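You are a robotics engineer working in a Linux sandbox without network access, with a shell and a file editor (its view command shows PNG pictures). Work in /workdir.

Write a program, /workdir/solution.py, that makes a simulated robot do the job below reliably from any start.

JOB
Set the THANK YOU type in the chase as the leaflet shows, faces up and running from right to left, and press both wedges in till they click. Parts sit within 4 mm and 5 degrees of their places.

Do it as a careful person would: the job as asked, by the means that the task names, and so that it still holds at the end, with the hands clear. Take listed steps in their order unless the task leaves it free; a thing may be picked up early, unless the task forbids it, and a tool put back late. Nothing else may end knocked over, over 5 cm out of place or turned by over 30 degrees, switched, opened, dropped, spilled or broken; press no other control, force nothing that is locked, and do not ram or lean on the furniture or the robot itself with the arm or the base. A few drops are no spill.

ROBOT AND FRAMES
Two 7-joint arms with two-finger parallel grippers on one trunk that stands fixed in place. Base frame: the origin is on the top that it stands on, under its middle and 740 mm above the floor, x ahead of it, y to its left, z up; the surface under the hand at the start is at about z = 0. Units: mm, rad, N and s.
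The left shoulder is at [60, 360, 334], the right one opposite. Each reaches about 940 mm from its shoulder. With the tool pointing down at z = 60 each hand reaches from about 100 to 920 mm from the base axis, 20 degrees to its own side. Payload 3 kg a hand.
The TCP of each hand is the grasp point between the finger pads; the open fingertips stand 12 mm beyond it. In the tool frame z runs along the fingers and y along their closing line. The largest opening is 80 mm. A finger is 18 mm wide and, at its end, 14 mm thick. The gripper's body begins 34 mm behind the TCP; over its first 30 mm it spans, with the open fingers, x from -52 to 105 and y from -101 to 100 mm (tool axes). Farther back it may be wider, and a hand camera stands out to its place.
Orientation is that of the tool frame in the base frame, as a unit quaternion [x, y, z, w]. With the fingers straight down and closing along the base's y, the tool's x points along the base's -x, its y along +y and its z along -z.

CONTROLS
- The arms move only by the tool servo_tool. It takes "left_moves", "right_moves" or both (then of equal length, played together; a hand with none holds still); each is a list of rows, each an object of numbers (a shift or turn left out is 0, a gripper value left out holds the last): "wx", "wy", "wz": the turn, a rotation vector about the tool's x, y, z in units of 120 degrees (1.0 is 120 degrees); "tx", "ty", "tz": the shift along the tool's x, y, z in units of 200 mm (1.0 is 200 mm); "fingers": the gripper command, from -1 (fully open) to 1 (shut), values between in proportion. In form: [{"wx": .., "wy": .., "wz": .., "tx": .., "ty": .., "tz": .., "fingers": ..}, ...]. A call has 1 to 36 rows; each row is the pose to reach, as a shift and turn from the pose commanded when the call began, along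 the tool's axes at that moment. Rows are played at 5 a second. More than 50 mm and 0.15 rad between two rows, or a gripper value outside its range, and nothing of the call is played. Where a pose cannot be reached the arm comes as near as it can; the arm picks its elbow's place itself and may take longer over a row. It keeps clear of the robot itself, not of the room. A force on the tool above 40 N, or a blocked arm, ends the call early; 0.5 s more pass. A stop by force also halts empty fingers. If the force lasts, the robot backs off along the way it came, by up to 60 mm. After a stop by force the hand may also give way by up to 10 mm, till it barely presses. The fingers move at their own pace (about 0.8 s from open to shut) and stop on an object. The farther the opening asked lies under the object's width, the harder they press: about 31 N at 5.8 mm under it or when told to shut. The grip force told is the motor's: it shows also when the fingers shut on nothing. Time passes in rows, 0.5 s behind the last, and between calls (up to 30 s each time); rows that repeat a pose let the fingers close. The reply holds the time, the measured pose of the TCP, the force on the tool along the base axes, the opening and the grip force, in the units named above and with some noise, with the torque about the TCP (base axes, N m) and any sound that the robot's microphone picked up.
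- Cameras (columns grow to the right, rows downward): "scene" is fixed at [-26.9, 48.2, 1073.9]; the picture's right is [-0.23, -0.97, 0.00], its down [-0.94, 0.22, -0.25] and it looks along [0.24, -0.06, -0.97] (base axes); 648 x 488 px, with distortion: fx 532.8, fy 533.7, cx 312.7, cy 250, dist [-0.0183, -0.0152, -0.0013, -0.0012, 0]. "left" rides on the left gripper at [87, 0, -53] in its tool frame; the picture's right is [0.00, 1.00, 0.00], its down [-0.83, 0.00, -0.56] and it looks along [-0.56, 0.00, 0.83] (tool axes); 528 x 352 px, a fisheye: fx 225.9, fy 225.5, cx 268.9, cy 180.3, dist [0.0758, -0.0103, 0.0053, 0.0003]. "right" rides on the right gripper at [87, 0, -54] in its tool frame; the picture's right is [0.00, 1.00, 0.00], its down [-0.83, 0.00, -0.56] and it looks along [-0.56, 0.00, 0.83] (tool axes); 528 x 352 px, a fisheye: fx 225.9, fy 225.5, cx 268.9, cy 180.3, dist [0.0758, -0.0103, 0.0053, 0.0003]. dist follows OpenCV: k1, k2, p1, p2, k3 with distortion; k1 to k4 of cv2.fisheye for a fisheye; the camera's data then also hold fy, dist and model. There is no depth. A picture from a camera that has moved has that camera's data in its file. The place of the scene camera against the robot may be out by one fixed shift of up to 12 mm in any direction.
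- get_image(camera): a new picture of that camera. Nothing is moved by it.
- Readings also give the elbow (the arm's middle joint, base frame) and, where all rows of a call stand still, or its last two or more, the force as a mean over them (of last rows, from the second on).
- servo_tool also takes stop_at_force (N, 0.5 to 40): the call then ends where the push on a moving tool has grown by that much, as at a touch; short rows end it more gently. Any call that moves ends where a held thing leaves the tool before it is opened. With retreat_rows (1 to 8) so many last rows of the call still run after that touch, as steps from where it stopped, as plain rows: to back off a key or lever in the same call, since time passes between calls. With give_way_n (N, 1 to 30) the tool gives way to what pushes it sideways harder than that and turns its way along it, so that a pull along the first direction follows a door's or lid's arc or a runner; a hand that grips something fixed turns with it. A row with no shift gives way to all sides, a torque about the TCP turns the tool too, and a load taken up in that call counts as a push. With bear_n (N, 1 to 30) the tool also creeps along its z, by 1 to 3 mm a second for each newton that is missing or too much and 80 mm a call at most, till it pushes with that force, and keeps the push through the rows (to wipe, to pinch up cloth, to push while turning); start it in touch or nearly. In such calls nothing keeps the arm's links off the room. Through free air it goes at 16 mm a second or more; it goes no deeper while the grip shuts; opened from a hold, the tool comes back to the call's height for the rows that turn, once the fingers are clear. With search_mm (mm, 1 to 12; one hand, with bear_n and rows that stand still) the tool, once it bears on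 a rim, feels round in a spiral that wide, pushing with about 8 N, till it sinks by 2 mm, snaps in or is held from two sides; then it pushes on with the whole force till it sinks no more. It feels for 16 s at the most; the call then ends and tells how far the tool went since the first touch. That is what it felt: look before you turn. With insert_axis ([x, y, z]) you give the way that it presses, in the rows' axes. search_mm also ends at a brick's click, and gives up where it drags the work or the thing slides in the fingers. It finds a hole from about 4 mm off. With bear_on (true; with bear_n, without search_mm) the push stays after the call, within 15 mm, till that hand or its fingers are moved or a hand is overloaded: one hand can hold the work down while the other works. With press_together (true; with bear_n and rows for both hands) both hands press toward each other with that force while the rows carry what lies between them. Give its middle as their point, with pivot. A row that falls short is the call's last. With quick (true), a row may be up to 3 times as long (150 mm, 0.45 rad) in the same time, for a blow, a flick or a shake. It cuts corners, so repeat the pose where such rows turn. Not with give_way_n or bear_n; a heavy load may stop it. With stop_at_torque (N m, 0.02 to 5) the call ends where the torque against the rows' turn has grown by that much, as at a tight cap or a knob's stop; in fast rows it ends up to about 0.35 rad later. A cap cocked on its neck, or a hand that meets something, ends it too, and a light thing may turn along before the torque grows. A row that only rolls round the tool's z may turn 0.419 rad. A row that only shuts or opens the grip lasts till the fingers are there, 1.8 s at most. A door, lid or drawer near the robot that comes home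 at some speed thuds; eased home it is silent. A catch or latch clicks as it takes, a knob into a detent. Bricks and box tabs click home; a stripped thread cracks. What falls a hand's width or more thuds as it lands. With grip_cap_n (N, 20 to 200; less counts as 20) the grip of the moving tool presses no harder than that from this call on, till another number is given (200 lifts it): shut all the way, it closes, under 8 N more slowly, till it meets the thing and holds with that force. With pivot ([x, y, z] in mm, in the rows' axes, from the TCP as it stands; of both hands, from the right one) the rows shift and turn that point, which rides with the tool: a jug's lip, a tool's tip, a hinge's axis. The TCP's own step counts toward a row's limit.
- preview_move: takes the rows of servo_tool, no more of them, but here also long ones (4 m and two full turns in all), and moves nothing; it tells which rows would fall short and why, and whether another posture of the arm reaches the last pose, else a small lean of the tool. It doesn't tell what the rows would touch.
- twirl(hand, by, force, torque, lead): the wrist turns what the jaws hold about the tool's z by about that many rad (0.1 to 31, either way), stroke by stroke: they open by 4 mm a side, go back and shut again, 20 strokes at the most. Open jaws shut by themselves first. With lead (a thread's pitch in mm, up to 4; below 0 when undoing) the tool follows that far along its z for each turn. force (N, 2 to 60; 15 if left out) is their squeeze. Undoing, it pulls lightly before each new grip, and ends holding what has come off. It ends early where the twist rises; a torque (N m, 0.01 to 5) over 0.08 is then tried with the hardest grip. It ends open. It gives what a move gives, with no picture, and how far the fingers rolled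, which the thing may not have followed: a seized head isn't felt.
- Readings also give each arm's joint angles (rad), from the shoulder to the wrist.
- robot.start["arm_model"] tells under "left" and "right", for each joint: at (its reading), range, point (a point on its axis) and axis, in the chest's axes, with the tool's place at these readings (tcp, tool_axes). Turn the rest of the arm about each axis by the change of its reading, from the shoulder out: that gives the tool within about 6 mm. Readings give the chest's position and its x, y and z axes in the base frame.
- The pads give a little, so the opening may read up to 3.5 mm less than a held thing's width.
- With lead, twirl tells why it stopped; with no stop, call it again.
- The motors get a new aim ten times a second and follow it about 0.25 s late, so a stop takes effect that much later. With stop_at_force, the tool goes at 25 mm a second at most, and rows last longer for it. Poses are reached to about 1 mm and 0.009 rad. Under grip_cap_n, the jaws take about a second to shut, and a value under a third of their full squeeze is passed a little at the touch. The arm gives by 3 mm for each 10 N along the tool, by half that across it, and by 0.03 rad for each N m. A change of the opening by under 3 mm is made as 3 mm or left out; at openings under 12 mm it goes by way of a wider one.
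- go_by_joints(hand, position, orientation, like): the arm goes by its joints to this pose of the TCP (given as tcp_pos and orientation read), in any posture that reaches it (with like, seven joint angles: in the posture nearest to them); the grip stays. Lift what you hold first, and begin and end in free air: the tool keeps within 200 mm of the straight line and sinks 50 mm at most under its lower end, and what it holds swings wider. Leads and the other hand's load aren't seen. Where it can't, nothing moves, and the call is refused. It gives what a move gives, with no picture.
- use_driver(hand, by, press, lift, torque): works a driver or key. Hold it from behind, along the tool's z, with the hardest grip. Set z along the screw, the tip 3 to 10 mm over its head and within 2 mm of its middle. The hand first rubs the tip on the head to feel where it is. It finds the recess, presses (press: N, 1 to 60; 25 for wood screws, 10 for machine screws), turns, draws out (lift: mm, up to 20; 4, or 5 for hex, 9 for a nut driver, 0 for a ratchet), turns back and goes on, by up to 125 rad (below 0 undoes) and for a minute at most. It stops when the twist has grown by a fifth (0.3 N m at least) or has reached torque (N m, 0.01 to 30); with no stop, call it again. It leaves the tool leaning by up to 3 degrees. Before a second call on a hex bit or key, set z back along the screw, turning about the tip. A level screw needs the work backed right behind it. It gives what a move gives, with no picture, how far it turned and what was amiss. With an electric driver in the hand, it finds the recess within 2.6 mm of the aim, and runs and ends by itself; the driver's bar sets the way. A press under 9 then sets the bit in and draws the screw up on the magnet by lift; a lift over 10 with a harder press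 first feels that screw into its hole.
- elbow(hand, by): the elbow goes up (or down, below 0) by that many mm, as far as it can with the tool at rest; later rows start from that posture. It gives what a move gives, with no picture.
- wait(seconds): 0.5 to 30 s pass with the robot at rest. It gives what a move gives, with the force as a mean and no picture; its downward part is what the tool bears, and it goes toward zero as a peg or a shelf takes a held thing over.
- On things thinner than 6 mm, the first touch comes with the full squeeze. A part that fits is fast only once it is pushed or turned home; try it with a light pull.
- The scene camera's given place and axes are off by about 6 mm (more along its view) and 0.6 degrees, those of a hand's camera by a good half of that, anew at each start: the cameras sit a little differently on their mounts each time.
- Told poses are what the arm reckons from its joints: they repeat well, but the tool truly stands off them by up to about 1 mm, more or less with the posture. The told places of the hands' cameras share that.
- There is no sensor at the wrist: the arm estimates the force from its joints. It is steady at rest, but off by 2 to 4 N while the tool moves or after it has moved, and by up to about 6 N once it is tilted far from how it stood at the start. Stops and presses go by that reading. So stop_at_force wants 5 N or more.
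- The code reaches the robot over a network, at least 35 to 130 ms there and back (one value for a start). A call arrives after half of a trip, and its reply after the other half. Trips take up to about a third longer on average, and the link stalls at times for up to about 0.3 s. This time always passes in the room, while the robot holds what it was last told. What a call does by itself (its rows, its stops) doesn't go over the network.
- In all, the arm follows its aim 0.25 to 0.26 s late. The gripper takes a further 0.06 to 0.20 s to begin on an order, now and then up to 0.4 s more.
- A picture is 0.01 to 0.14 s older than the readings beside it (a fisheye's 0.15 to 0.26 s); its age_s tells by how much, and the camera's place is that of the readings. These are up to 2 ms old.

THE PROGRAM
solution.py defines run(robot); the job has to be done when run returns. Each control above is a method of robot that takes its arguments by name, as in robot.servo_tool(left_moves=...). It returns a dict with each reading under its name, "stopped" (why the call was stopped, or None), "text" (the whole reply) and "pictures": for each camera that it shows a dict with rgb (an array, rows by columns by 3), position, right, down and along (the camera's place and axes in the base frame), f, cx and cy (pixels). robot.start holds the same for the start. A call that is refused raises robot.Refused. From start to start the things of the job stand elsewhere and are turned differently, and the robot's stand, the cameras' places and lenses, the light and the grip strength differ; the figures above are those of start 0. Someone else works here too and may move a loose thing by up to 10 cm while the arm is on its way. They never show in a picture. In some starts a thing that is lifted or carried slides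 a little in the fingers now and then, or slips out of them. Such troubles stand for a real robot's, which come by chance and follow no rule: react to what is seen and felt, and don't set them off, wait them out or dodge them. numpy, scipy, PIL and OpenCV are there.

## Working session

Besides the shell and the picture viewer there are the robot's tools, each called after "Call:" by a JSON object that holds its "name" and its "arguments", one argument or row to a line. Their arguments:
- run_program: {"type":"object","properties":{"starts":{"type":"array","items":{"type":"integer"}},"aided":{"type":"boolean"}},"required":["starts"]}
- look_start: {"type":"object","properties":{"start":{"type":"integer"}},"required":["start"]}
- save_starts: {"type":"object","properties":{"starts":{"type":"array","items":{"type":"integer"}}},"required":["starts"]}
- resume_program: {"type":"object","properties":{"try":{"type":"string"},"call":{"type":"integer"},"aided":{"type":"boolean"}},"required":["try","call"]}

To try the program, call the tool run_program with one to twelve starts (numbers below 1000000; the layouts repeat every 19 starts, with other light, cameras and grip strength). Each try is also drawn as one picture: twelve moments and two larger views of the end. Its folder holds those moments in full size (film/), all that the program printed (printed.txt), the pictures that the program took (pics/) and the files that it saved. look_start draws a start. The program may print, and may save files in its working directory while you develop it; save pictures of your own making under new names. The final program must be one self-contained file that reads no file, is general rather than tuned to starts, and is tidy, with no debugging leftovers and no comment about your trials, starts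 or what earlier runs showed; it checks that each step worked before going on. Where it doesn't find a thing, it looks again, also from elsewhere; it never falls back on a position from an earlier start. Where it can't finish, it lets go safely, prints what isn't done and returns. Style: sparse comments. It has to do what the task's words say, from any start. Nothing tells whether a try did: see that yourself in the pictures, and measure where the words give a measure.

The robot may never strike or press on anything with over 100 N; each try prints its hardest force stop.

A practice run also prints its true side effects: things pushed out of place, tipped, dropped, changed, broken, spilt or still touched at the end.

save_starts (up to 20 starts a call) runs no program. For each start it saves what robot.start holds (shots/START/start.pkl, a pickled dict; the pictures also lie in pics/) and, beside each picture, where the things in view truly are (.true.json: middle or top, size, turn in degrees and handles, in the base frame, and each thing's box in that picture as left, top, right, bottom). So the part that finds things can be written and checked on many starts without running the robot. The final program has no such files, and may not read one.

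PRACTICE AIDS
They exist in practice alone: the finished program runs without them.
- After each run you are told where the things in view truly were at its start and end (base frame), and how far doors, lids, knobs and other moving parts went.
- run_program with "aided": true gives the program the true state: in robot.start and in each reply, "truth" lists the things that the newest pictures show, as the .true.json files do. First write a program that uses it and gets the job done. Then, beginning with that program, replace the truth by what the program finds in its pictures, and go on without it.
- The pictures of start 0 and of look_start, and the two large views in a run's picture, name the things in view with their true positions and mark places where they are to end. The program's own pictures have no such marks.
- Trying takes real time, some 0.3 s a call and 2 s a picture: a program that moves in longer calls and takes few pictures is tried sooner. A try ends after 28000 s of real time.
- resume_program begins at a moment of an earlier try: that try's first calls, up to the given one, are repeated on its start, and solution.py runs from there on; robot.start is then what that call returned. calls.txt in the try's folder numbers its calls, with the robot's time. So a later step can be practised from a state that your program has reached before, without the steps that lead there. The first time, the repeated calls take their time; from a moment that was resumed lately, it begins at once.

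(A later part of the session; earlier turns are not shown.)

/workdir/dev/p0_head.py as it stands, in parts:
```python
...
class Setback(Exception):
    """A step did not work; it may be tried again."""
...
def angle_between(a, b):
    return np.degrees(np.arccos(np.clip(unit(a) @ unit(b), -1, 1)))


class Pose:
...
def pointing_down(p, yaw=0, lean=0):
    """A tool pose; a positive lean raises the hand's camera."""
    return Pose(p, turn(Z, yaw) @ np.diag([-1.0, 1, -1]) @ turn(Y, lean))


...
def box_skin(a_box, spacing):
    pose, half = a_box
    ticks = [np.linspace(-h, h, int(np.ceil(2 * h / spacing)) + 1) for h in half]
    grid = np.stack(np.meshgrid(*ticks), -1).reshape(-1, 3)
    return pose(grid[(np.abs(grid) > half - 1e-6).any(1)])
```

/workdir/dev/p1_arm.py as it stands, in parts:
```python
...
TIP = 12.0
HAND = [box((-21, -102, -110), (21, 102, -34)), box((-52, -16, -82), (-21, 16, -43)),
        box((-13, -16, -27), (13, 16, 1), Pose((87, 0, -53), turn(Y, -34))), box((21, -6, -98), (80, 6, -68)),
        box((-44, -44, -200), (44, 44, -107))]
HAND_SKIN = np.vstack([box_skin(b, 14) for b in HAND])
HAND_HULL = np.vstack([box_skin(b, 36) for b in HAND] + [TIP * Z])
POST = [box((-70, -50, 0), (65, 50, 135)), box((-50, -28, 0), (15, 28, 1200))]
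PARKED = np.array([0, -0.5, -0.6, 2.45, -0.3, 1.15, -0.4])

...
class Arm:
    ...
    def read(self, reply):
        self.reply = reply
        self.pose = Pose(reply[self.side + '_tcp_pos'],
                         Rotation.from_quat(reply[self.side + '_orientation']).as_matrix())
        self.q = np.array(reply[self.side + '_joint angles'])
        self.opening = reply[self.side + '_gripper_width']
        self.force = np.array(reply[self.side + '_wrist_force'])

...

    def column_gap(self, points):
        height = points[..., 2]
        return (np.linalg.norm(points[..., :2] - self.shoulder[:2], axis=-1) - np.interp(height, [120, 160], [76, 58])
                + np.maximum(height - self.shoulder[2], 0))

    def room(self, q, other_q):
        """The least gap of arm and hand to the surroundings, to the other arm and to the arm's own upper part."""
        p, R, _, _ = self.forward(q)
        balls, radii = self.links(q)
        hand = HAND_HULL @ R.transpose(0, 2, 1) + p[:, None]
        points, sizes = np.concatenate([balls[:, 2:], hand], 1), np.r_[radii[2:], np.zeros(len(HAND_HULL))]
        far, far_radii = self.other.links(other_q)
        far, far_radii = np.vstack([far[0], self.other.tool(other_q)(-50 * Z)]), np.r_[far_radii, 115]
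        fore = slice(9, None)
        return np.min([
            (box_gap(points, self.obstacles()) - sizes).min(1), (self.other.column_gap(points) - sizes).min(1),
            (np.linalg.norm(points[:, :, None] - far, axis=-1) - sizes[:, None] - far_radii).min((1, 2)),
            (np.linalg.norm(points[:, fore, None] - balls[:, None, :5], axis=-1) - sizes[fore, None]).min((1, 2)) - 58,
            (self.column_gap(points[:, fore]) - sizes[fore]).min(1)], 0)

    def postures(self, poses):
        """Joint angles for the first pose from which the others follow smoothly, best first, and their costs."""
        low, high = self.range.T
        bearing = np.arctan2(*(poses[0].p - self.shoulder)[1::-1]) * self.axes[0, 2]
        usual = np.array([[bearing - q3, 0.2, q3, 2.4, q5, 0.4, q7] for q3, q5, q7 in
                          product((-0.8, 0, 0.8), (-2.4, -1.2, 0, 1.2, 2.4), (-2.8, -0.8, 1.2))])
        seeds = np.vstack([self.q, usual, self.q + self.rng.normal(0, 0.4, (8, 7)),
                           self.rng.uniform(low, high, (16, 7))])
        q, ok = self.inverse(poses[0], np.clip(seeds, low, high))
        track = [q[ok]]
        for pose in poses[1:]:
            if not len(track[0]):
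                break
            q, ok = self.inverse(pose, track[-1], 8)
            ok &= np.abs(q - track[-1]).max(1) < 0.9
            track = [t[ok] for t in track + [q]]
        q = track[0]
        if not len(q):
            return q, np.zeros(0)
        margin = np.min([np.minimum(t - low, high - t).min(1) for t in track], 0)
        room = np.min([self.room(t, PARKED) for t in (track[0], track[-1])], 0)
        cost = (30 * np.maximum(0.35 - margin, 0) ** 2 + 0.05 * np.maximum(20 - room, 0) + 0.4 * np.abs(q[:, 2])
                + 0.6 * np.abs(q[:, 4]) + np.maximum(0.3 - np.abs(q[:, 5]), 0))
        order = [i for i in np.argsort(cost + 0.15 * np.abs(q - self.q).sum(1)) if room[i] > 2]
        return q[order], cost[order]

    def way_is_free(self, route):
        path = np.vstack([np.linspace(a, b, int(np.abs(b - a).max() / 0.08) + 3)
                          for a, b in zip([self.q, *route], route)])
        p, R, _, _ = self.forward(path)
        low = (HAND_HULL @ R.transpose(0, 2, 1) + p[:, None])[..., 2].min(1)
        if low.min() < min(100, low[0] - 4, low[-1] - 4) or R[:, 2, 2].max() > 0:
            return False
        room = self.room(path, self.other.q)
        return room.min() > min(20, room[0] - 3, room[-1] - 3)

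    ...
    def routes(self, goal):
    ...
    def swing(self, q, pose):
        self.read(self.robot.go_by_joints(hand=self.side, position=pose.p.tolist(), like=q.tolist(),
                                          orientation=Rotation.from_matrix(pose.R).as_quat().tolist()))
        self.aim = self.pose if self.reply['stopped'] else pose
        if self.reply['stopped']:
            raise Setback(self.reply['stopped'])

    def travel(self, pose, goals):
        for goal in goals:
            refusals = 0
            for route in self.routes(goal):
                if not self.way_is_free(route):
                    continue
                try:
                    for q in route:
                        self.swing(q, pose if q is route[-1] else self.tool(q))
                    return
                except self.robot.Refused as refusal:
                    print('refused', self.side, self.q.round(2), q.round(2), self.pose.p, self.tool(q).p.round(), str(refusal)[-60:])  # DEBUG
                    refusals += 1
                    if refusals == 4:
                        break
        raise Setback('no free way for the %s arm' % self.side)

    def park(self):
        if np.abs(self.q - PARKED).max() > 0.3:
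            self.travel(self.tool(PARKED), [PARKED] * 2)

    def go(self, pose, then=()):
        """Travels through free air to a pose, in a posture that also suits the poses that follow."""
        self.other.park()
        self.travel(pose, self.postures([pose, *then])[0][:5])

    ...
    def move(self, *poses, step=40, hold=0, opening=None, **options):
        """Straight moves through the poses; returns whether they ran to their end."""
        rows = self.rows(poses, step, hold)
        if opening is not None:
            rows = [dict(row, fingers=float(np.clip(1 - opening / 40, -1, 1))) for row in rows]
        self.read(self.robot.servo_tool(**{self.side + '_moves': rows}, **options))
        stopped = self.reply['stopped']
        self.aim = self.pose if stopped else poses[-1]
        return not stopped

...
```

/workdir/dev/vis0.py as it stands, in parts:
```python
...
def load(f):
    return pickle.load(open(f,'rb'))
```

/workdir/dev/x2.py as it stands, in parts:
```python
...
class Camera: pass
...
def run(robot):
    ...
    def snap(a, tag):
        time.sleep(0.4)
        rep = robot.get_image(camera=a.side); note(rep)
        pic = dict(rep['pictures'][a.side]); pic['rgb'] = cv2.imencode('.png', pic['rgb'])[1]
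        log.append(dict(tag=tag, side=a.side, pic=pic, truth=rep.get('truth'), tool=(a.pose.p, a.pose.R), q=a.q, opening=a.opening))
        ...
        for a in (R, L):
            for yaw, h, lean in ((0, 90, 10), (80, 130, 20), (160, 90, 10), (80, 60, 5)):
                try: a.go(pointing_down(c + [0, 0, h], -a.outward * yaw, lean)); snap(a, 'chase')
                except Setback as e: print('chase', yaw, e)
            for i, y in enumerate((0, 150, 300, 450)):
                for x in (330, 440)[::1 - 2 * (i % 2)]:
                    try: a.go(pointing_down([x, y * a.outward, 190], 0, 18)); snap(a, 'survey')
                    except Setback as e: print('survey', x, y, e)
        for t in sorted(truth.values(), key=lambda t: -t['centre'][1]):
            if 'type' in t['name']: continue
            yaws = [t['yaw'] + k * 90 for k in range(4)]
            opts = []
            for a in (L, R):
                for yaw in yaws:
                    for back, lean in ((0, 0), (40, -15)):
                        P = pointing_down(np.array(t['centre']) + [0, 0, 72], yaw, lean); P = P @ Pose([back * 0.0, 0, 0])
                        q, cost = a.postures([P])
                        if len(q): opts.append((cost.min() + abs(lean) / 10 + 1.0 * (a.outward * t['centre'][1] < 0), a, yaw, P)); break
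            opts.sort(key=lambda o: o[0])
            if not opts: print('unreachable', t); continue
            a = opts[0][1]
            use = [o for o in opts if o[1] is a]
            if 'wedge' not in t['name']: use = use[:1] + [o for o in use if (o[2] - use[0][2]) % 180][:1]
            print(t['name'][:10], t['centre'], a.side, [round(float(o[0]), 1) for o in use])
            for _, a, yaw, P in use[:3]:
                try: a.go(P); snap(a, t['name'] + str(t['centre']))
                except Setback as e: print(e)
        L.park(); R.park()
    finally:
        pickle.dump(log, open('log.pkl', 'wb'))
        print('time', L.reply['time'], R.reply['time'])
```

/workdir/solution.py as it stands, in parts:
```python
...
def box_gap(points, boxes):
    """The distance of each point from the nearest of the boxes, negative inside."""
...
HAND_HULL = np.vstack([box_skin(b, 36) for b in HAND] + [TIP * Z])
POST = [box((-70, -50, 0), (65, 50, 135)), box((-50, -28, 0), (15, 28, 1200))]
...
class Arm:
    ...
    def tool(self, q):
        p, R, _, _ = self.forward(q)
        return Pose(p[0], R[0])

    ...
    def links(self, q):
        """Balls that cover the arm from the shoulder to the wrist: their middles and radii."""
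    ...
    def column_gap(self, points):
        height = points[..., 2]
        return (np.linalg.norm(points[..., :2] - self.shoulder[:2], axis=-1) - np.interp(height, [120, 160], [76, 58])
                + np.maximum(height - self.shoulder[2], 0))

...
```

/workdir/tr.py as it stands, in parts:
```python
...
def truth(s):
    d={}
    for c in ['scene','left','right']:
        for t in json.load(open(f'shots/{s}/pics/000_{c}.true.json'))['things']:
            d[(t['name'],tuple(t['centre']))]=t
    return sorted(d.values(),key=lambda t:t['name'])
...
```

Call:
{"name": "run_program", "arguments": {
  "starts": [9],
  "aided": true
}}

```text
start 9: the program ran to its end; ended at 259 s after 126 calls; force stops 0; side effects: none; picture: runs/011_start9/film.png
truly, at the start (base frame, mm): letter t block middle [352.0, 188.0, 20.0], turned -87.0 degrees; letter h block middle [283.0, 52.0, 20.0], turned -87.0 degrees; letter a block middle [416.0, 324.0, 12.0], turned -118.0 degrees; letter n block middle [451.0, 159.0, 20.0], turned -121.0 degrees; letter k block middle [273.0, 250.0, 20.0], turned -87.0 degrees; spacer bar middle [441.0, -318.0, 15.0], turned 81.0 degrees; heart ornament middle [355.0, 122.0, 20.0], turned -87.0 degrees; letter y block middle [412.0, 260.0, 20.0], turned -66.0 degrees; letter o block middle [460.0, 14.0, 17.0], turned 36.0 degrees; letter u block middle [294.0, 358.0, 12.0], turned -127.0 degrees; flower ornament middle [178.0, 173.0, 12.0], turned -53.0 degrees; spacer bar middle [353.0, -361.0, 16.0], turned -84.0 degrees; locking wedge middle [256.0, -363.0, 16.0], turned 112.0 degrees; locking wedge middle [296.0, -489.0, 12.0], turned 177.0 degrees; type leaflet middle [616.0, -110.0, 133.0], turned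 -90.0 degrees; type chase middle [340.0, -120.0, 10.0], turned -90.0 degrees
truly, at the end (base frame, mm): letter t block middle [352.0, 188.0, 20.0], turned -87.0 degrees; letter h block middle [283.0, 52.0, 20.0], turned -87.0 degrees; letter a block middle [416.0, 324.0, 12.0], turned -118.0 degrees; letter n block middle [451.0, 159.0, 20.0], turned -121.0 degrees; letter k block middle [273.0, 250.0, 20.0], turned -87.0 degrees; spacer bar middle [441.0, -318.0, 15.0], turned 81.0 degrees; heart ornament middle [355.0, 122.0, 20.0], turned -87.0 degrees; letter y block middle [412.0, 260.0, 20.0], turned -66.0 degrees; letter o block middle [460.0, 14.0, 17.0], turned 36.0 degrees; letter u block middle [294.0, 358.0, 12.0], turned -127.0 degrees; flower ornament middle [178.0, 173.0, 12.0], turned -53.0 degrees; spacer bar middle [353.0, -361.0, 16.0], turned -84.0 degrees; locking wedge middle [256.0, -363.0, 16.0], turned 112.0 degrees; locking wedge middle [296.0, -489.0, 12.0], turned 177.0 degrees; type board middle [354.0, 154.0, 4.0], turned -87.0 degrees; furniture board middle [348.0, -362.0, 4.0], turned -84.0 degrees
 0.59  0.72  0.81  2.19 -0.02  0.22 -1.22] room 42 None []
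right -30 0 0 0 r 197 [0. 0. 0. 0.] [ 1.28  0.62  0.02  1.84 -0.02  0.68  1.32] room 21 None []
right -30 0 0 180 r 160 [-0. -0.  0. -0.] [ 0.95  0.71  0.45  1.78 -0.43  0.75 -1.52] room 20 None []
right -30 -30 30 0 r 128 [ 0. -0. -0.  0.] [0.66 0.83 0.72 1.86 0.01 0.53 1.69] room 8 None []
right -30 -30 30 180 r 120 [-0.  0.  0.  0.] [ 0.61  0.89  0.79  1.85 -0.12  0.52 -1.36] room 37 None []
right -30 -70 40 180 r 146 [-0.  0. -0. -0.] [ 0.61  0.83  0.75  2.12  0.08 -0.14 -0.96] room 47 None []
right -30 10 40 180 r 145 [ 0. -0. -0.  0.] [ 0.71  1.02  0.71  1.43  0.01  1.2  -2.08] room 45 None []
right 0 -45 35 180 r 148 [ 0. -0. -0.  0.] [ 0.68  0.99  0.73  1.65 -0.03  0.45 -1.25] room 36 None []
right 0 -10 35 180 r 119 [-0.  0.  0. -0.] [ 0.82  1.06  0.66  1.33  0.04  0.97 -1.77] room 37 None []
left -10 -10 0 180 r 280 [ 0.  0. -0.  0.] [ 1.09 -0.23 -1.18  3.03 -0.85  0.29 -2.58] room 21 None []
left -10 -10 25 180 r 190 [-0. -0.  0.  0.] [-0.84 -0.51  1.32  3.03  0.74  0.9  -3.65] room 21 None []
left -10 -10 45 0 r 126 [-0. -0.  0. -0.] [-0.2  -0.11  0.4   3.03  0.05  1.   -0.04] room 33 None []
left -10 -10 45 180 r 112 [-0.  0.  0.  0.] [-1.02 -0.55  1.53  3.03  0.66  1.18 -3.64] room 16 None []
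left -10 30 45 0 r 143 [-0. -0. -0.  0.] [-0.12 -0.1  -0.    3.03  0.34  0.98  0.1 ] room 47 None []
left -10 -50 45 0 r 146 [-0. -0.  0.  0.] [ 0.38 -0.09  0.09  3.02 -0.33  0.98 -0.11] room 50 None []
left -10 30 45 180 r 143 [0. 0. 0. 0.] [-0.08 -0.1  -0.04  3.03  0.34  0.98 -3.04] room 47 None []
left -10 -50 45 180 r 147 [-1.  0. -0.  0.] [ 0.39 -0.09  0.08  3.02 -0.34  0.98 -3.25] room 49 None []
left 35 35 0 180 r 281 [-0. -0.  0. -0.] [ 0.29 -0.23 -1.16  3.03 -0.81  0.29 -2.61] room 25 None []
left 35 35 25 180 r 189 [-1. -0.  0. -0.] [-1.63 -0.51  1.32  3.03  0.74  0.9  -3.65] room 21 None []
left 35 35 45 0 r 110 [-0.  0.  0. -0.] [-1.78 -0.65  1.57  3.03  0.75  1.24 -0.57] room 10 None []
left 35 35 45 180 r 112 [-1. -0.  0.  0.] [-1.81 -0.55  1.54  3.03  0.66  1.18 -3.64] room 16 None []
left 35 75 45 0 r 142 [-0.  0. -0.  0.] [-1.21 -0.1   0.32  3.03  0.39  0.99  0.07] room 46 None []
left 35 -5 45 0 r 141 [-0. -0.  0.  0.] [-0.01 -0.1  -0.33  3.03 -0.38  0.99 -0.07] room 45 None []
left 35 75 45 180 r 141 [-0. -0.  0.  0.] [-1.21 -0.11  0.32  3.03  0.38  0.99 -3.08] room 46 None []
left 35 -5 45 180 r 141 [-0. -0. -0. -0.] [-0.01 -0.11 -0.33  3.04 -0.39  0.99 -3.2 ] room 45 None []
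```

```bash
cd /workdir; head -5 runs/011_start9/printed.txt | cut -c1-150; python3 - <<'EOF'
import pickle,sys
sys.path.insert(0,'.')
from solution import *
class Rb: start=pickle.load(open('shots/9/start.pkl','rb'))
L=Arm(Rb,'left'); R=Arm(Rb,'right'); L.other,R.other=R,L
log=pickle.load(open('runs/011_start9/log.pkl','rb'))
print(log[0][7][:1500])
for side,d,b,lean,spin,q,oq,text in log:
    a=L if side=='left' else R
    why=[l for l in text.split('\n') if 'short' in l or 'meet' in l]
    B,r=a.links(q[None]); B=B[0]; F,fr=a.other.links(oq[None]); F=F[0]
    g=np.linalg.norm(B[:,None]-F,axis=-1)-r[:,None]-fr; i,j=np.unravel_index(g.argmin(),g.shape)
    h=a.tool(q)(HAND_HULL); pg=box_gap(B,POST)-r; cg=a.other.column_gap(B)-r
    print(side[0],d,b,lean,spin,'ball',i,j,int(g.min()),'col',cg.argmin(),int(cg.min()),'post',pg.argmin(),int(pg.min()),'hand',int(a.other.column_gap(h).min()),int(a.column_gap(h).min()),str(why)[-110:])
EOF
```

```text
right -65 0 0 0 r 199 [-0. -0.  0.  0.] [ 1.37  0.4   0.04  2.23 -0.04  0.51  1.44] room 27 None []
right -65 0 0 90 r 175 [-0. -0. -0. -0.] [ 1.41  0.45  0.03  2.16 -0.03  0.54 -0.11] room 6 None []
right -65 -40 30 0 r 132 [ 0. -0. -0.  0.] [0.9  0.57 0.56 2.15 0.63 0.3  1.46] room 10 None []
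right -65 -40 30 180 r 131 [-0.  0. -0. -0.] [ 0.59  0.72  0.81  2.19 -0.02  0.22 -1.22] room 42 None []
right -30 0 0 0 r 197 [0. 0. 0. 0.] [ 1.28  0.62  0.02  1.84 -0.02  0.68  1.32] room 21 None []
time: 9.6
left_tcp_pos: [385.8, 614.3, 344.0]
left_orientation: [-0.006, 1.0, -0.006, -0.007]
left_wrist_force: [-0.6, -0.7, 1.0]
left_torque: [0.09, -0.08, 0.17]
left_gripper_width: 80.1
left_grasp_force: 0.1
left_joint angles: [0.0, -0.499, -0.602, 2.449, -0.298, 1.152, -0.401]
left_elbow: [-31.9, 407.0, 644.0]
right_tcp_pos: [144.4, 179.5, 89.7]
right_orientation: [0.0, 1.0, -0.002, 0.0]
right_wrist_force: [0.5, -0.8, 0.1]
right_torque: [0.0, -0.02, 0.21]
right_gripper_width: 80.1
right_grasp_force: 0.0
right_joint angles: [1.368, 0.403, 0.044, 2.231, -0.037, 0.511, 1.442]
right_elbow: [96.2, -163.0, 592.0]
right hand out of reach, approached as far as the arm can: row 3 (row 3: the arm would meet the robot's body; short by 14.0 mm and 0.0 rad)
right joints allow a turn about the tool's z of: [0.698, 0.0]
chest position: [0.1, 0.1, 334.0]
chest axes: [[1.0, 0.0, 0.0], [0.0, 1.0, 0.0], [0.0, 0.0, 1.0]]
r -65 0 0 0 ball 14 0 29 col 14 86 post 13 36 hand 26 367 ched as far as the arm can: row 3 (row 3: the arm would meet the robot's body; short by 14.0 mm and 0.0 rad)"]
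r -65 0 0 90 ball 14 0 6 col 14 61 post 7 34 hand 51 393 proached as far as the arm can: row 4 (row 4: the arm would meet the other arm; short by 5.0 mm and 0.0 rad)']
r -65 -40 30 0 ball 13 0 28 col 13 94 post 10 79 hand 10 419 proached as far as the arm can: row 7 (row 7: the arm would meet the other arm; short by 7.0 mm and 0.0 rad)']
r -65 -40 30 180 ball 14 0 77 col 14 120 post 13 69 hand 42 419 ached as far as the arm can: row 7 (row 7: the arm would meet the robot's body; short by 7.0 mm and 0.0 rad)"]
r -30 0 0 0 ball 13 0 20 col 13 74 post 6 38 hand 41 466 roached as far as the arm can: row 3 (row 3: the arm would meet the other arm; short by 12.0 mm and 0.0 rad)']
r -30 0 0 180 ball 13 0 19 col 14 46 post 6 84 hand 36 476 ached as far as the arm can: row 5 (row 5: the arm would meet the robot's body; short by 5.0 mm and 0.0 rad)"]
r -30 -30 30 0 ball 13 0 42 col 13 93 post 6 150 hand 7 481 roached as far as the arm can: row 8 (row 8: the arm would meet the other arm; short by 18.0 mm and 0.0 rad)']
r -30 -30 30 180 ball 13 0 46 col 13 96 post 13 164 hand 36 484 ached as far as the arm can: row 8 (row 8: the arm would meet the robot's body; short by 9.0 mm and 0.0 rad)"]
r -30 -70 40 180 ball 13 0 82 col 13 130 post 12 95 hand 46 440 ached as far as the arm can: row 6 (row 6: the arm would meet the robot's body; short by 7.0 mm and 0.0 rad)"]
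r -30 10 40 180 ball 13 0 78 col 13 102 post 6 151 hand 44 496 ached as far as the arm can: row 6 (row 6: the arm would meet the robot's body; short by 5.0 mm and 0.0 rad)"]
r 0 -45 35 180 ball 13 0 49 col 13 82 post 6 155 hand 35 547 ached as far as the arm can: row 6 (row 6: the arm would meet the robot's body; short by 8.0 mm and 0.0 rad)"]
r 0 -10 35 180 ball 13 0 47 col 13 64 post 6 123 hand 36 551 ached as far as the arm can: row 8 (row 8: the arm would meet the robot's body; short by 8.0 mm and 0.0 rad)"]
l -10 -10 0 180 ball 0 1 504 col 0 574 post 0 241 hand 547 158 ched as far as the arm can: row 4 (row 4: the arm would meet the robot's body; short by 10.0 mm and 0.0 rad)"]
l -10 -10 25 180 ball 5 6 402 col 11 506 post 5 73 hand 536 100  as the arm can: row 10 (row 10: joint 4, 7 at its end (1 is at the shoulder); short by 10.0 mm and 0.0 rad)']
l -10 -10 45 0 ball 0 1 465 col 11 532 post 5 208 hand 532 32 s far as the arm can: row 8 (row 8: joint 4 at its end (1 is at the shoulder); short by 16.0 mm and 0.0 rad)']
l -10 -10 45 180 ball 5 1 375 col 11 504 post 5 49 hand 530 27 []
l -10 30 45 0 ball 0 1 464 col 0 534 post 0 209 hand 571 46 s far as the arm can: row 7 (row 7: joint 4 at its end (1 is at the shoulder); short by 18.0 mm and 0.0 rad)']
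l -10 -50 45 0 ball 11 1 415 col 11 481 post 5 205 hand 510 49 as far as the arm can: row 6 (row 6: joint 4 at its end (1 is at the shoulder); short by 7.0 mm and 0.0 rad)']
l -10 30 45 180 ball 0 1 464 col 0 534 post 0 209 hand 571 47 as far as the arm can: row 6 (row 6: joint 4 at its end (1 is at the shoulder); short by 3.0 mm and 0.0 rad)']
l -10 -50 45 180 ball 11 1 415 col 11 481 post 5 205 hand 510 49 as far as the arm can: row 6 (row 6: joint 4 at its end (1 is at the shoulder); short by 7.0 mm and 0.0 rad)']
l 35 35 0 180 ball 0 1 467 col 0 537 post 0 208 hand 757 159 ched as far as the arm can: row 4 (row 4: the arm would meet the robot's body; short by 11.0 mm and 0.0 rad)"]
l 35 35 25 180 ball 5 1 430 col 1 603 post 5 154 hand 699 99  as the arm can: row 10 (row 10: joint 4, 7 at its end (1 is at the shoulder); short by 10.0 mm and 0.0 rad)']
l 35 35 45 0 ball 5 1 388 col 1 592 post 4 140 hand 649 16 []
l 35 35 45 180 ball 5 1 424 col 1 590 post 4 160 hand 651 27 []
l 35 75 45 0 ball 0 1 512 col 0 582 post 4 251 hand 713 45 s far as the arm can: row 7 (row 7: joint 4 at its end (1 is at the shoulder); short by 16.0 mm and 0.0 rad)']
l 35 -5 45 0 ball 0 1 464 col 0 534 post 0 208 hand 633 45 s far as the arm can: row 7 (row 7: joint 4 at its end (1 is at the shoulder); short by 16.0 mm and 0.0 rad)']
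l 35 75 45 180 ball 0 1 512 col 0 582 post 4 251 hand 725 46 s far as the arm can: row 7 (row 7: joint 4 at its end (1 is at the shoulder); short by 16.0 mm and 0.0 rad)']
l 35 -5 45 180 ball 0 1 464 col 0 534 post 0 208 hand 633 45 s far as the arm can: row 7 (row 7: joint 4 at its end (1 is at the shoulder); short by 16.0 mm and 0.0 rad)']
```

```bash
cd /workdir; python3 - <<'EOF'
s=open('dev/p1_arm.py').read()
s=s.replace("HAND_HULL = np.vstack([box_skin(b, 36) for b in HAND] + [TIP * Z])","HAND_HULL = np.vstack([box_skin(b, 36) for b in HAND] + [[x, y, TIP] for x in (-9, 9) for y in (-40, 0, 40)])")
a=s.index("    def column_gap"); b=s.index("    def room")
s=s[:a]+'''    def column_gap(self, points, foot, shaft):
        height = points[..., 2]
        radius = np.interp(height, [125, 165], [foot, shaft]) - np.maximum(height - self.shoulder[2], 0)
        return np.linalg.norm(points[..., :2] - self.shoulder[:2], axis=-1) - radius

'''+s[b:]
a=s.index("        return np.min([\n            (box_gap"); b=s.index("    def postures")
s=s[:a]+'''        return np.min([
            (box_gap(points, self.obstacles()) - sizes).min(1),
            (self.other.column_gap(points, 110, 66) - sizes).min(1),
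            (np.linalg.norm(points[:, :, None] - far, axis=-1) - sizes[:, None] - far_radii).min((1, 2)) - 20,
            (np.linalg.norm(points[:, fore, None] - balls[:, None, :5], axis=-1) - sizes[fore, None]).min((1, 2)) - 58,
            (self.column_gap(points[:, fore], 86, 62) - sizes[fore]).min(1)], 0)

'''+s[b:]
s=s.replace("cost = (30 * np.maximum(0.35 - margin, 0) ** 2 + 0.05","cost = (25 * np.maximum(0.3 - margin, 0) ** 2 + 0.05")
a=s.index("    def travel"); b=s.index("    def park")
s=s[:a]+'''    def travel(self, pose, goals):
        refusals = 0
        for goal in goals:
            for route in filter(self.way_is_free, self.routes(goal)):
                try:
                    for q in route:
                        self.swing(q, pose if q is route[-1] else self.tool(q))
                    return
                except self.robot.Refused as refusal:
                    print('refused', self.side, self.q.round(2), q.round(2), self.pose.p, self.tool(q).p.round(), str(refusal)[-40:])  # DEBUG
                    refusals += 1
                    if refusals % 2 == 0:
                        break
            if refusals >= 4:
                break
        raise Setback('no free way for the %s arm' % self.side)

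'''+s[b:]
s=s.replace("""        if self.reply['stopped']:
            raise Setback(self.reply['stopped'])
""","""        if np.abs(self.q - q).max() > 0.25: print('other posture', self.q.round(2), q.round(2))  # DEBUG
        if self.reply['stopped']:
            raise Setback(self.reply['stopped'])
""")
s=s.replace("""        stopped = self.reply['stopped']
        self.aim""","""        stopped = self.reply['stopped'] or any('out of reach' in key for key in self.reply)
        self.aim""")
s=s.replace("self.travel(self.tool(PARKED), [PARKED] * 2)","self.travel(self.tool(PARKED), [PARKED] * 2)")
open('dev/p1_arm.py','w').write(s)
s=open('dev/x2.py').read()
a=s.index("        for t in sorted(truth.values()"); b=s.index("        L.park(); R.park()")
s=s[:a]+'''        cur = L
        for t in sorted(truth.values(), key=lambda t: -t['centre'][1]):
            if 'type' in t['name'] or 'board' in t['name']: continue
            done = []; bad = set(); info = []
            for attempt in range(6):
                if len(done) >= (3 if 'wedge' in t['name'] else 2): break
                cands = []
                for a in (L, R):
                    for lean in (0, 20, 40):
                        for k in range(8):
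                            if (a.side, lean, k) in bad: continue
                            P = pointing_down(t['centre'], t['yaw'] + 45 * k, lean) @ Pose((0, 0, -72))
                            prior = lean / 40 + 0.3 * (k % 2) + 0.6 * (a is not cur) + 0.002 * angle_between(P.R[:, 0], a.pose.R[:, 0])
                            prior += sum(max(0, 120 - np.linalg.norm(P((87, 0, -53)) - d((87, 0, -53)))) / 25 + 0.5 * abs(P.R[:2, 1] @ d.R[:2, 1]) for d in done)
                            cands.append((prior, a, P, (a.side, lean, k)))
                best = None
                for prior, a, P, key in sorted(cands, key=lambda c: c[0]):
                    if best and prior > best[0]: break
                    q, cost = a.postures([P])
                    if len(q) and (not best or prior + cost.min() < best[0]): best = (prior + cost.min(), a, P, key)
                if not best: print('unreachable'); break
                _, cur, P, key = best; bad.add(key); info.append((*key, round(float(best[0]), 1)))
                try: cur.go(P); snap(cur, t['name'] + str(t['centre'])); done.append(P)
                except Setback as e: print(e)
            if max(i[3] for i in info) > 2.5 or len(info) > len(done): print(t['name'][:10], t['centre'], info)
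'''+s[b:]
open('dev/x2.py','w').write(s)
EOF
cat dev/p0_head.py dev/p1_arm.py dev/x2.py > solution.py
```

```text
(no output)
```

Call:
{"name": "run_program", "arguments": {
  "starts": [13,14,18],
  "aided": true
}}

```text
start 13: the program ran to its end; ended at 212 s after 139 calls; force stops 0; side effects: none; picture: runs/012_start13/film.png
truly, at the start (base frame, mm): letter t block middle [448.0, 242.0, 20.0], turned -142.0 degrees; letter h block middle [418.0, 158.0, 20.0], turned -107.0 degrees; letter a block middle [424.0, 402.0, 20.0], turned -17.0 degrees; letter n block middle [485.0, 295.0, 16.0], turned 99.0 degrees; letter k block middle [174.0, 395.0, 12.0], turned 165.0 degrees; spacer bar middle [406.0, -356.0, 16.0], turned -65.0 degrees; heart ornament middle [345.0, 240.0, 20.0], turned -90.0 degrees; letter y block middle [421.0, 306.0, 20.0], turned -90.0 degrees; letter o block middle [344.0, 174.0, 20.0], turned -90.0 degrees; letter u block middle [170.0, 191.0, 12.0], turned 111.0 degrees; flower ornament middle [171.0, 291.0, 12.0], turned -2.0 degrees; spacer bar middle [270.0, -384.0, 14.0], turned 20.0 degrees; locking wedge middle [261.0, -195.0, 16.0], turned 1.0 degrees; locking wedge middle [241.0, -264.0, 12.0], turned 7.0 degrees; type leaflet middle [611.0, -92.0, 133.0], turned -91.0 degrees; type board middle [345.0, 272.0, 4.0], turned -90.0 degrees
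truly, at the end (base frame, mm): letter t block middle [448.0, 242.0, 20.0], turned -142.0 degrees; letter h block middle [418.0, 158.0, 20.0], turned -107.0 degrees; letter a block middle [424.0, 402.0, 20.0], turned -17.0 degrees; letter n block middle [485.0, 295.0, 16.0], turned 99.0 degrees; letter k block middle [174.0, 395.0, 12.0], turned 165.0 degrees; spacer bar middle [406.0, -356.0, 16.0], turned -65.0 degrees; heart ornament middle [345.0, 240.0, 20.0], turned -90.0 degrees; letter y block middle [421.0, 306.0, 20.0], turned -90.0 degrees; letter o block middle [344.0, 174.0, 20.0], turned -90.0 degrees; letter u block middle [170.0, 191.0, 12.0], turned 111.0 degrees; flower ornament middle [171.0, 291.0, 12.0], turned -2.0 degrees; spacer bar middle [270.0, -384.0, 14.0], turned 20.0 degrees; locking wedge middle [261.0, -195.0, 16.0], turned 1.0 degrees; locking wedge middle [241.0, -264.0, 12.0], turned 7.0 degrees
letter k b [174.0, 395.0, 12.0] [('right', 40, 4, 2.0), ('left', 40, 5, 8.1)]
flower orn [171.0, 291.0, 12.0] [('right', 40, 0, 2.0), ('right', 20, 0, 4.8)]
refused left [0.84 0.58 0.04 1.09 0.04 1.3  1.23] [ 1.28  0.64  0.01  1.82 -0.01  0.68  1.42] [ 538.2 -222.5  406.6] [ 241. -264.   84.] it found no way there; nothing moved
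locking we [241.0, -264.0, 12.0] [('left', 0, 4, 0.3), ('left', 20, 7, 1.5), ('left', 0, 0, 3.8)]
time 211.9 161.1

start 14: the program ran to its end; ended at 231 s after 147 calls; force stops 0; side effects: none; picture: runs/012_start14/film.png
truly, at the start (base frame, mm): letter t block middle [300.0, 144.0, 20.0], turned -90.0 degrees; letter h block middle [224.0, 12.0, 20.0], turned -90.0 degrees; letter a block middle [369.0, 232.0, 20.0], turned 58.0 degrees; letter n block middle [434.0, 195.0, 16.0], turned -170.0 degrees; letter k block middle [131.0, 122.0, 12.0], turned -94.0 degrees; spacer bar middle [327.0, -527.0, 15.0], turned -64.0 degrees; heart ornament middle [300.0, 78.0, 20.0], turned -90.0 degrees; letter y block middle [396.0, 129.0, 20.0], turned -86.0 degrees; letter o block middle [417.0, 23.0, 20.0], turned -52.0 degrees; letter u block middle [126.0, 24.0, 12.0], turned -144.0 degrees; flower ornament middle [133.0, 183.0, 12.0], turned 85.0 degrees; spacer bar middle [244.0, -502.0, 16.0], turned -96.0 degrees; locking wedge middle [223.0, -355.0, 16.0], turned 56.0 degrees; locking wedge middle [190.0, -410.0, 12.0], turned -53.0 degrees; type leaflet middle [560.0, -170.0, 133.0], turned -90.0 degrees; type chase middle [290.0, -170.0, 10.0], turned -90.0 degrees
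truly, at the end (base frame, mm): letter t block middle [300.0, 144.0, 20.0], turned -90.0 degrees; letter h block middle [224.0, 12.0, 20.0], turned -90.0 degrees; letter a block middle [369.0, 232.0, 20.0], turned 58.0 degrees; letter n block middle [434.0, 195.0, 16.0], turned -170.0 degrees; letter k block middle [131.0, 122.0, 12.0], turned -94.0 degrees; spacer bar middle [327.0, -527.0, 15.0], turned -64.0 degrees; heart ornament middle [300.0, 78.0, 20.0], turned -90.0 degrees; letter y block middle [396.0, 129.0, 20.0], turned -86.0 degrees; letter o block middle [417.0, 23.0, 20.0], turned -52.0 degrees; letter u block middle [126.0, 24.0, 12.0], turned -144.0 degrees; flower ornament middle [133.0, 183.0, 12.0], turned 85.0 degrees; spacer bar middle [244.0, -502.0, 16.0], turned -96.0 degrees; locking wedge middle [223.0, -355.0, 16.0], turned 56.0 degrees; locking wedge middle [190.0, -410.0, 12.0], turned -53.0 degrees; furniture board middle [300.0, -420.0, 4.0], turned -90.0 degrees
flower orn [133.0, 183.0, 12.0] [('right', 20, 6, 1.2), ('right', 20, 4, 3.8)]
no free way for the left arm
locking we [223.0, -355.0, 16.0] [('left', 20, 7, 1.6), ('left', 0, 3, 3.9), ('left', 40, 0, 4.8), ('right', 40, 6, 9.6)]
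refused right [-0.59 -0.48 -0.09  2.92  0.13  1.37  0.2 ] [ 0.23  0.26 -0.06  2.78  2.8  -0.44 -3.29] [ 218.2 -447.3  196. ] [ 210. -395.   80.] it found no way there; nothing moved
refused right [-0.36 -0.02 -0.56  1.94  1.12  0.23 -1.71] [ 0.23  0.26 -0.06  2.78  2.8  -0.44 -3.29] [ 442.4 -923.6  531.3] [ 210. -395.   80.] it found no way there; nothing moved
refused right [-0.36 -0.02 -0.56  1.94  1.12  0.23 -1.71] [ 2.76 -0.3  -2.51  2.83  2.47 -0.5  -2.87] [ 442.4 -923.6  531.3] [ 210. -395.   80.] it found no way there; nothing moved
refused right [ 1.12 -0.09 -1.47  2.41  1.73 -0.08 -2.19] [ 2.76 -0.3  -2.51  2.83  2.47 -0.5  -2.87] [ 517.9 -628.1  255.3] [ 210. -395.   80.] it found no way there; nothing moved
no free way for the right arm
locking we [190.0, -410.0, 12.0] [('right', 40, 1, 2.1), ('right', 40, 0, 6.9), ('right', 20, 2, 10.8), ('right', 20, 0, 10.9)]
spacer bar [244.0, -502.0, 16.0] [('right', 40, 2, 1.3), ('right', 0, 0, 3.4)]
time 182.5 231.1

start 18: the program ran to its end; ended at 202 s after 140 calls; force stops 0; side effects: none; picture: runs/012_start18/film.png
truly, at the start (base frame, mm): letter t block middle [376.0, 170.0, 20.0], turned -163.0 degrees; letter h block middle [224.0, 62.0, 20.0], turned -90.0 degrees; letter a block middle [431.0, 241.0, 17.0], turned -66.0 degrees; letter n block middle [401.0, 93.0, 20.0], turned 113.0 degrees; letter k block middle [134.0, 256.0, 12.0], turned 70.0 degrees; spacer bar middle [211.0, -336.0, 16.0], turned 80.0 degrees; heart ornament middle [300.0, 128.0, 20.0], turned -90.0 degrees; letter y block middle [436.0, 166.0, 16.0], turned 126.0 degrees; letter o block middle [340.0, 13.0, 17.0], turned 8.0 degrees; letter u block middle [224.0, 194.0, 20.0], turned -90.0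 degrees; flower ornament middle [224.0, 128.0, 20.0], turned -90.0 degrees; spacer bar middle [365.0, -337.0, 16.0], turned 52.0 degrees; locking wedge middle [262.0, -423.0, 16.0], turned -1.0 degrees; locking wedge middle [228.0, -467.0, 16.0], turned 151.0 degrees; type leaflet middle [561.0, -165.0, 133.0], turned -91.0 degrees; type board middle [300.0, 160.0, 4.0], turned -90.0 degrees
truly, at the end (base frame, mm): letter t block middle [376.0, 170.0, 20.0], turned -163.0 degrees; letter h block middle [224.0, 62.0, 20.0], turned -90.0 degrees; letter a block middle [431.0, 241.0, 17.0], turned -66.0 degrees; letter n block middle [401.0, 93.0, 20.0], turned 113.0 degrees; letter k block middle [134.0, 256.0, 12.0], turned 70.0 degrees; spacer bar middle [211.0, -336.0, 16.0], turned 80.0 degrees; heart ornament middle [300.0, 128.0, 20.0], turned -90.0 degrees; letter y block middle [436.0, 166.0, 16.0], turned 126.0 degrees; letter o block middle [340.0, 13.0, 17.0], turned 8.0 degrees; letter u block middle [224.0, 194.0, 20.0], turned -90.0 degrees; flower ornament middle [224.0, 128.0, 20.0], turned -90.0 degrees; spacer bar middle [365.0, -337.0, 16.0], turned 52.0 degrees; locking wedge middle [262.0, -423.0, 16.0], turned -1.0 degrees; locking wedge middle [228.0, -467.0, 16.0], turned 151.0 degrees; furniture board middle [300.0, -370.0, 4.0], turned -90.0 degrees
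letter k b [134.0, 256.0, 12.0] [('right', 40, 6, 2.1), ('right', 40, 5, 6.7)]
spacer bar [211.0, -336.0, 16.0] [('left', 20, 6, 1.3), ('left', 40, 6, 4.5)]
locking we [262.0, -423.0, 16.0] [('left', 20, 1, 1.4), ('right', 0, 6, 3.5), ('right', 0, 4, 2.7)]
refused right [ 0.19 -0.28 -0.74  2.9   0.6   0.3  -0.67] [ 1.44 -0.17 -1.79  2.86  2.53 -0.3  -2.4 ] [ 393.5 -531.5  160.8] [ 228. -467.   88.] it found no way there; nothing moved
refused right [ 0.53 -0.22 -0.95  2.83  2.75 -0.47 -2.68] [ 1.44 -0.17 -1.79  2.86  2.53 -0.3  -2.4 ] [ 228.2 -466.6  137.8] [ 228. -467.   88.] it found no way there; nothing moved
no free way for the right arm
locking we [228.0, -467.0, 16.0] [('right', 40, 4, 1.3), ('right', 0, 4, 3.9), ('right', 0, 3, 4.1), ('right', 0, 5, 4.0)]
time 166.7 201.7
```

```bash
cd /workdir; python3 - <<'EOF'
s=open('dev/p1_arm.py').read()
s=s.replace("""        if low.min() < min(100, low[0] - 4, low[-1] - 4) or R[:, 2, 2].max() > 0:
            return False""","""        if low.min() < min(100, low[0] - 4, low[-1] - 4) or R[:, 2, 2].max() > 0 or (np.abs(p) > REALM).any():
            return False""")
s=s.replace("PARKED = np","REALM = (680, 720, 560)\nPARKED = np")
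s=s.replace("product((-0.8, 0, 0.8), (-2.4, -1.2, 0, 1.2, 2.4), (-2.8, -0.8, 1.2))","product((-1.3, -0.6, 0, 0.6, 1.3), (-1, 0, 1), (-2.8, -0.8, 1.2))")
s=s.replace("""        seeds = np.vstack([self.q, usual, self.q + self.rng.normal(0, 0.4, (8, 7)),
                           self.rng.uniform(low, high, (16, 7))])""","""        seeds = np.vstack([self.q, usual, self.q + self.rng.normal(0, 0.4, (10, 7))])""")
s=s.replace("        track = [q[ok]]","        track = [q[ok & (np.abs(q[:, 4]) < 1.7)]]")
s=s.replace("+ 0.6 * np.abs(q[:, 4]) + np.maximum(0.3 - np.abs(q[:, 5]), 0))","+ 0.6 * np.abs(q[:, 4]) + np.maximum(0.3 - q[:, 5], 0))")
open('dev/p1_arm.py','w').write(s)
s=open('dev/x2.py').read()
s=s.replace("""                        for k in range(8):
                            if (a.side, lean, k) in bad: continue
                            P = pointing_down(t['centre'], t['yaw'] + 45 * k, lean) @ Pose((0, 0, -72))
                            prior = lean / 40""","""                        for k, side in product(range(8), (0, -70, 70)):
                            if (a.side, lean, k, side) in bad: continue
                            P = pointing_down(t['centre'], t['yaw'] + 45 * k, lean) @ Pose((0, side, -72))
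                            prior = abs(side) / 70 + lean / 40""").replace("(a.side, lean, k)))","(a.side, lean, k, side)))").replace("max(0, 120 - np","max(0, 90 - np").replace("max(i[3] for","max(i[4] for").replace("> 2.5 or","> 4 or")
open('dev/x2.py','w').write(s)
EOF
cat dev/p0_head.py dev/p1_arm.py dev/x2.py > solution.py
```

```text
(no output)
```

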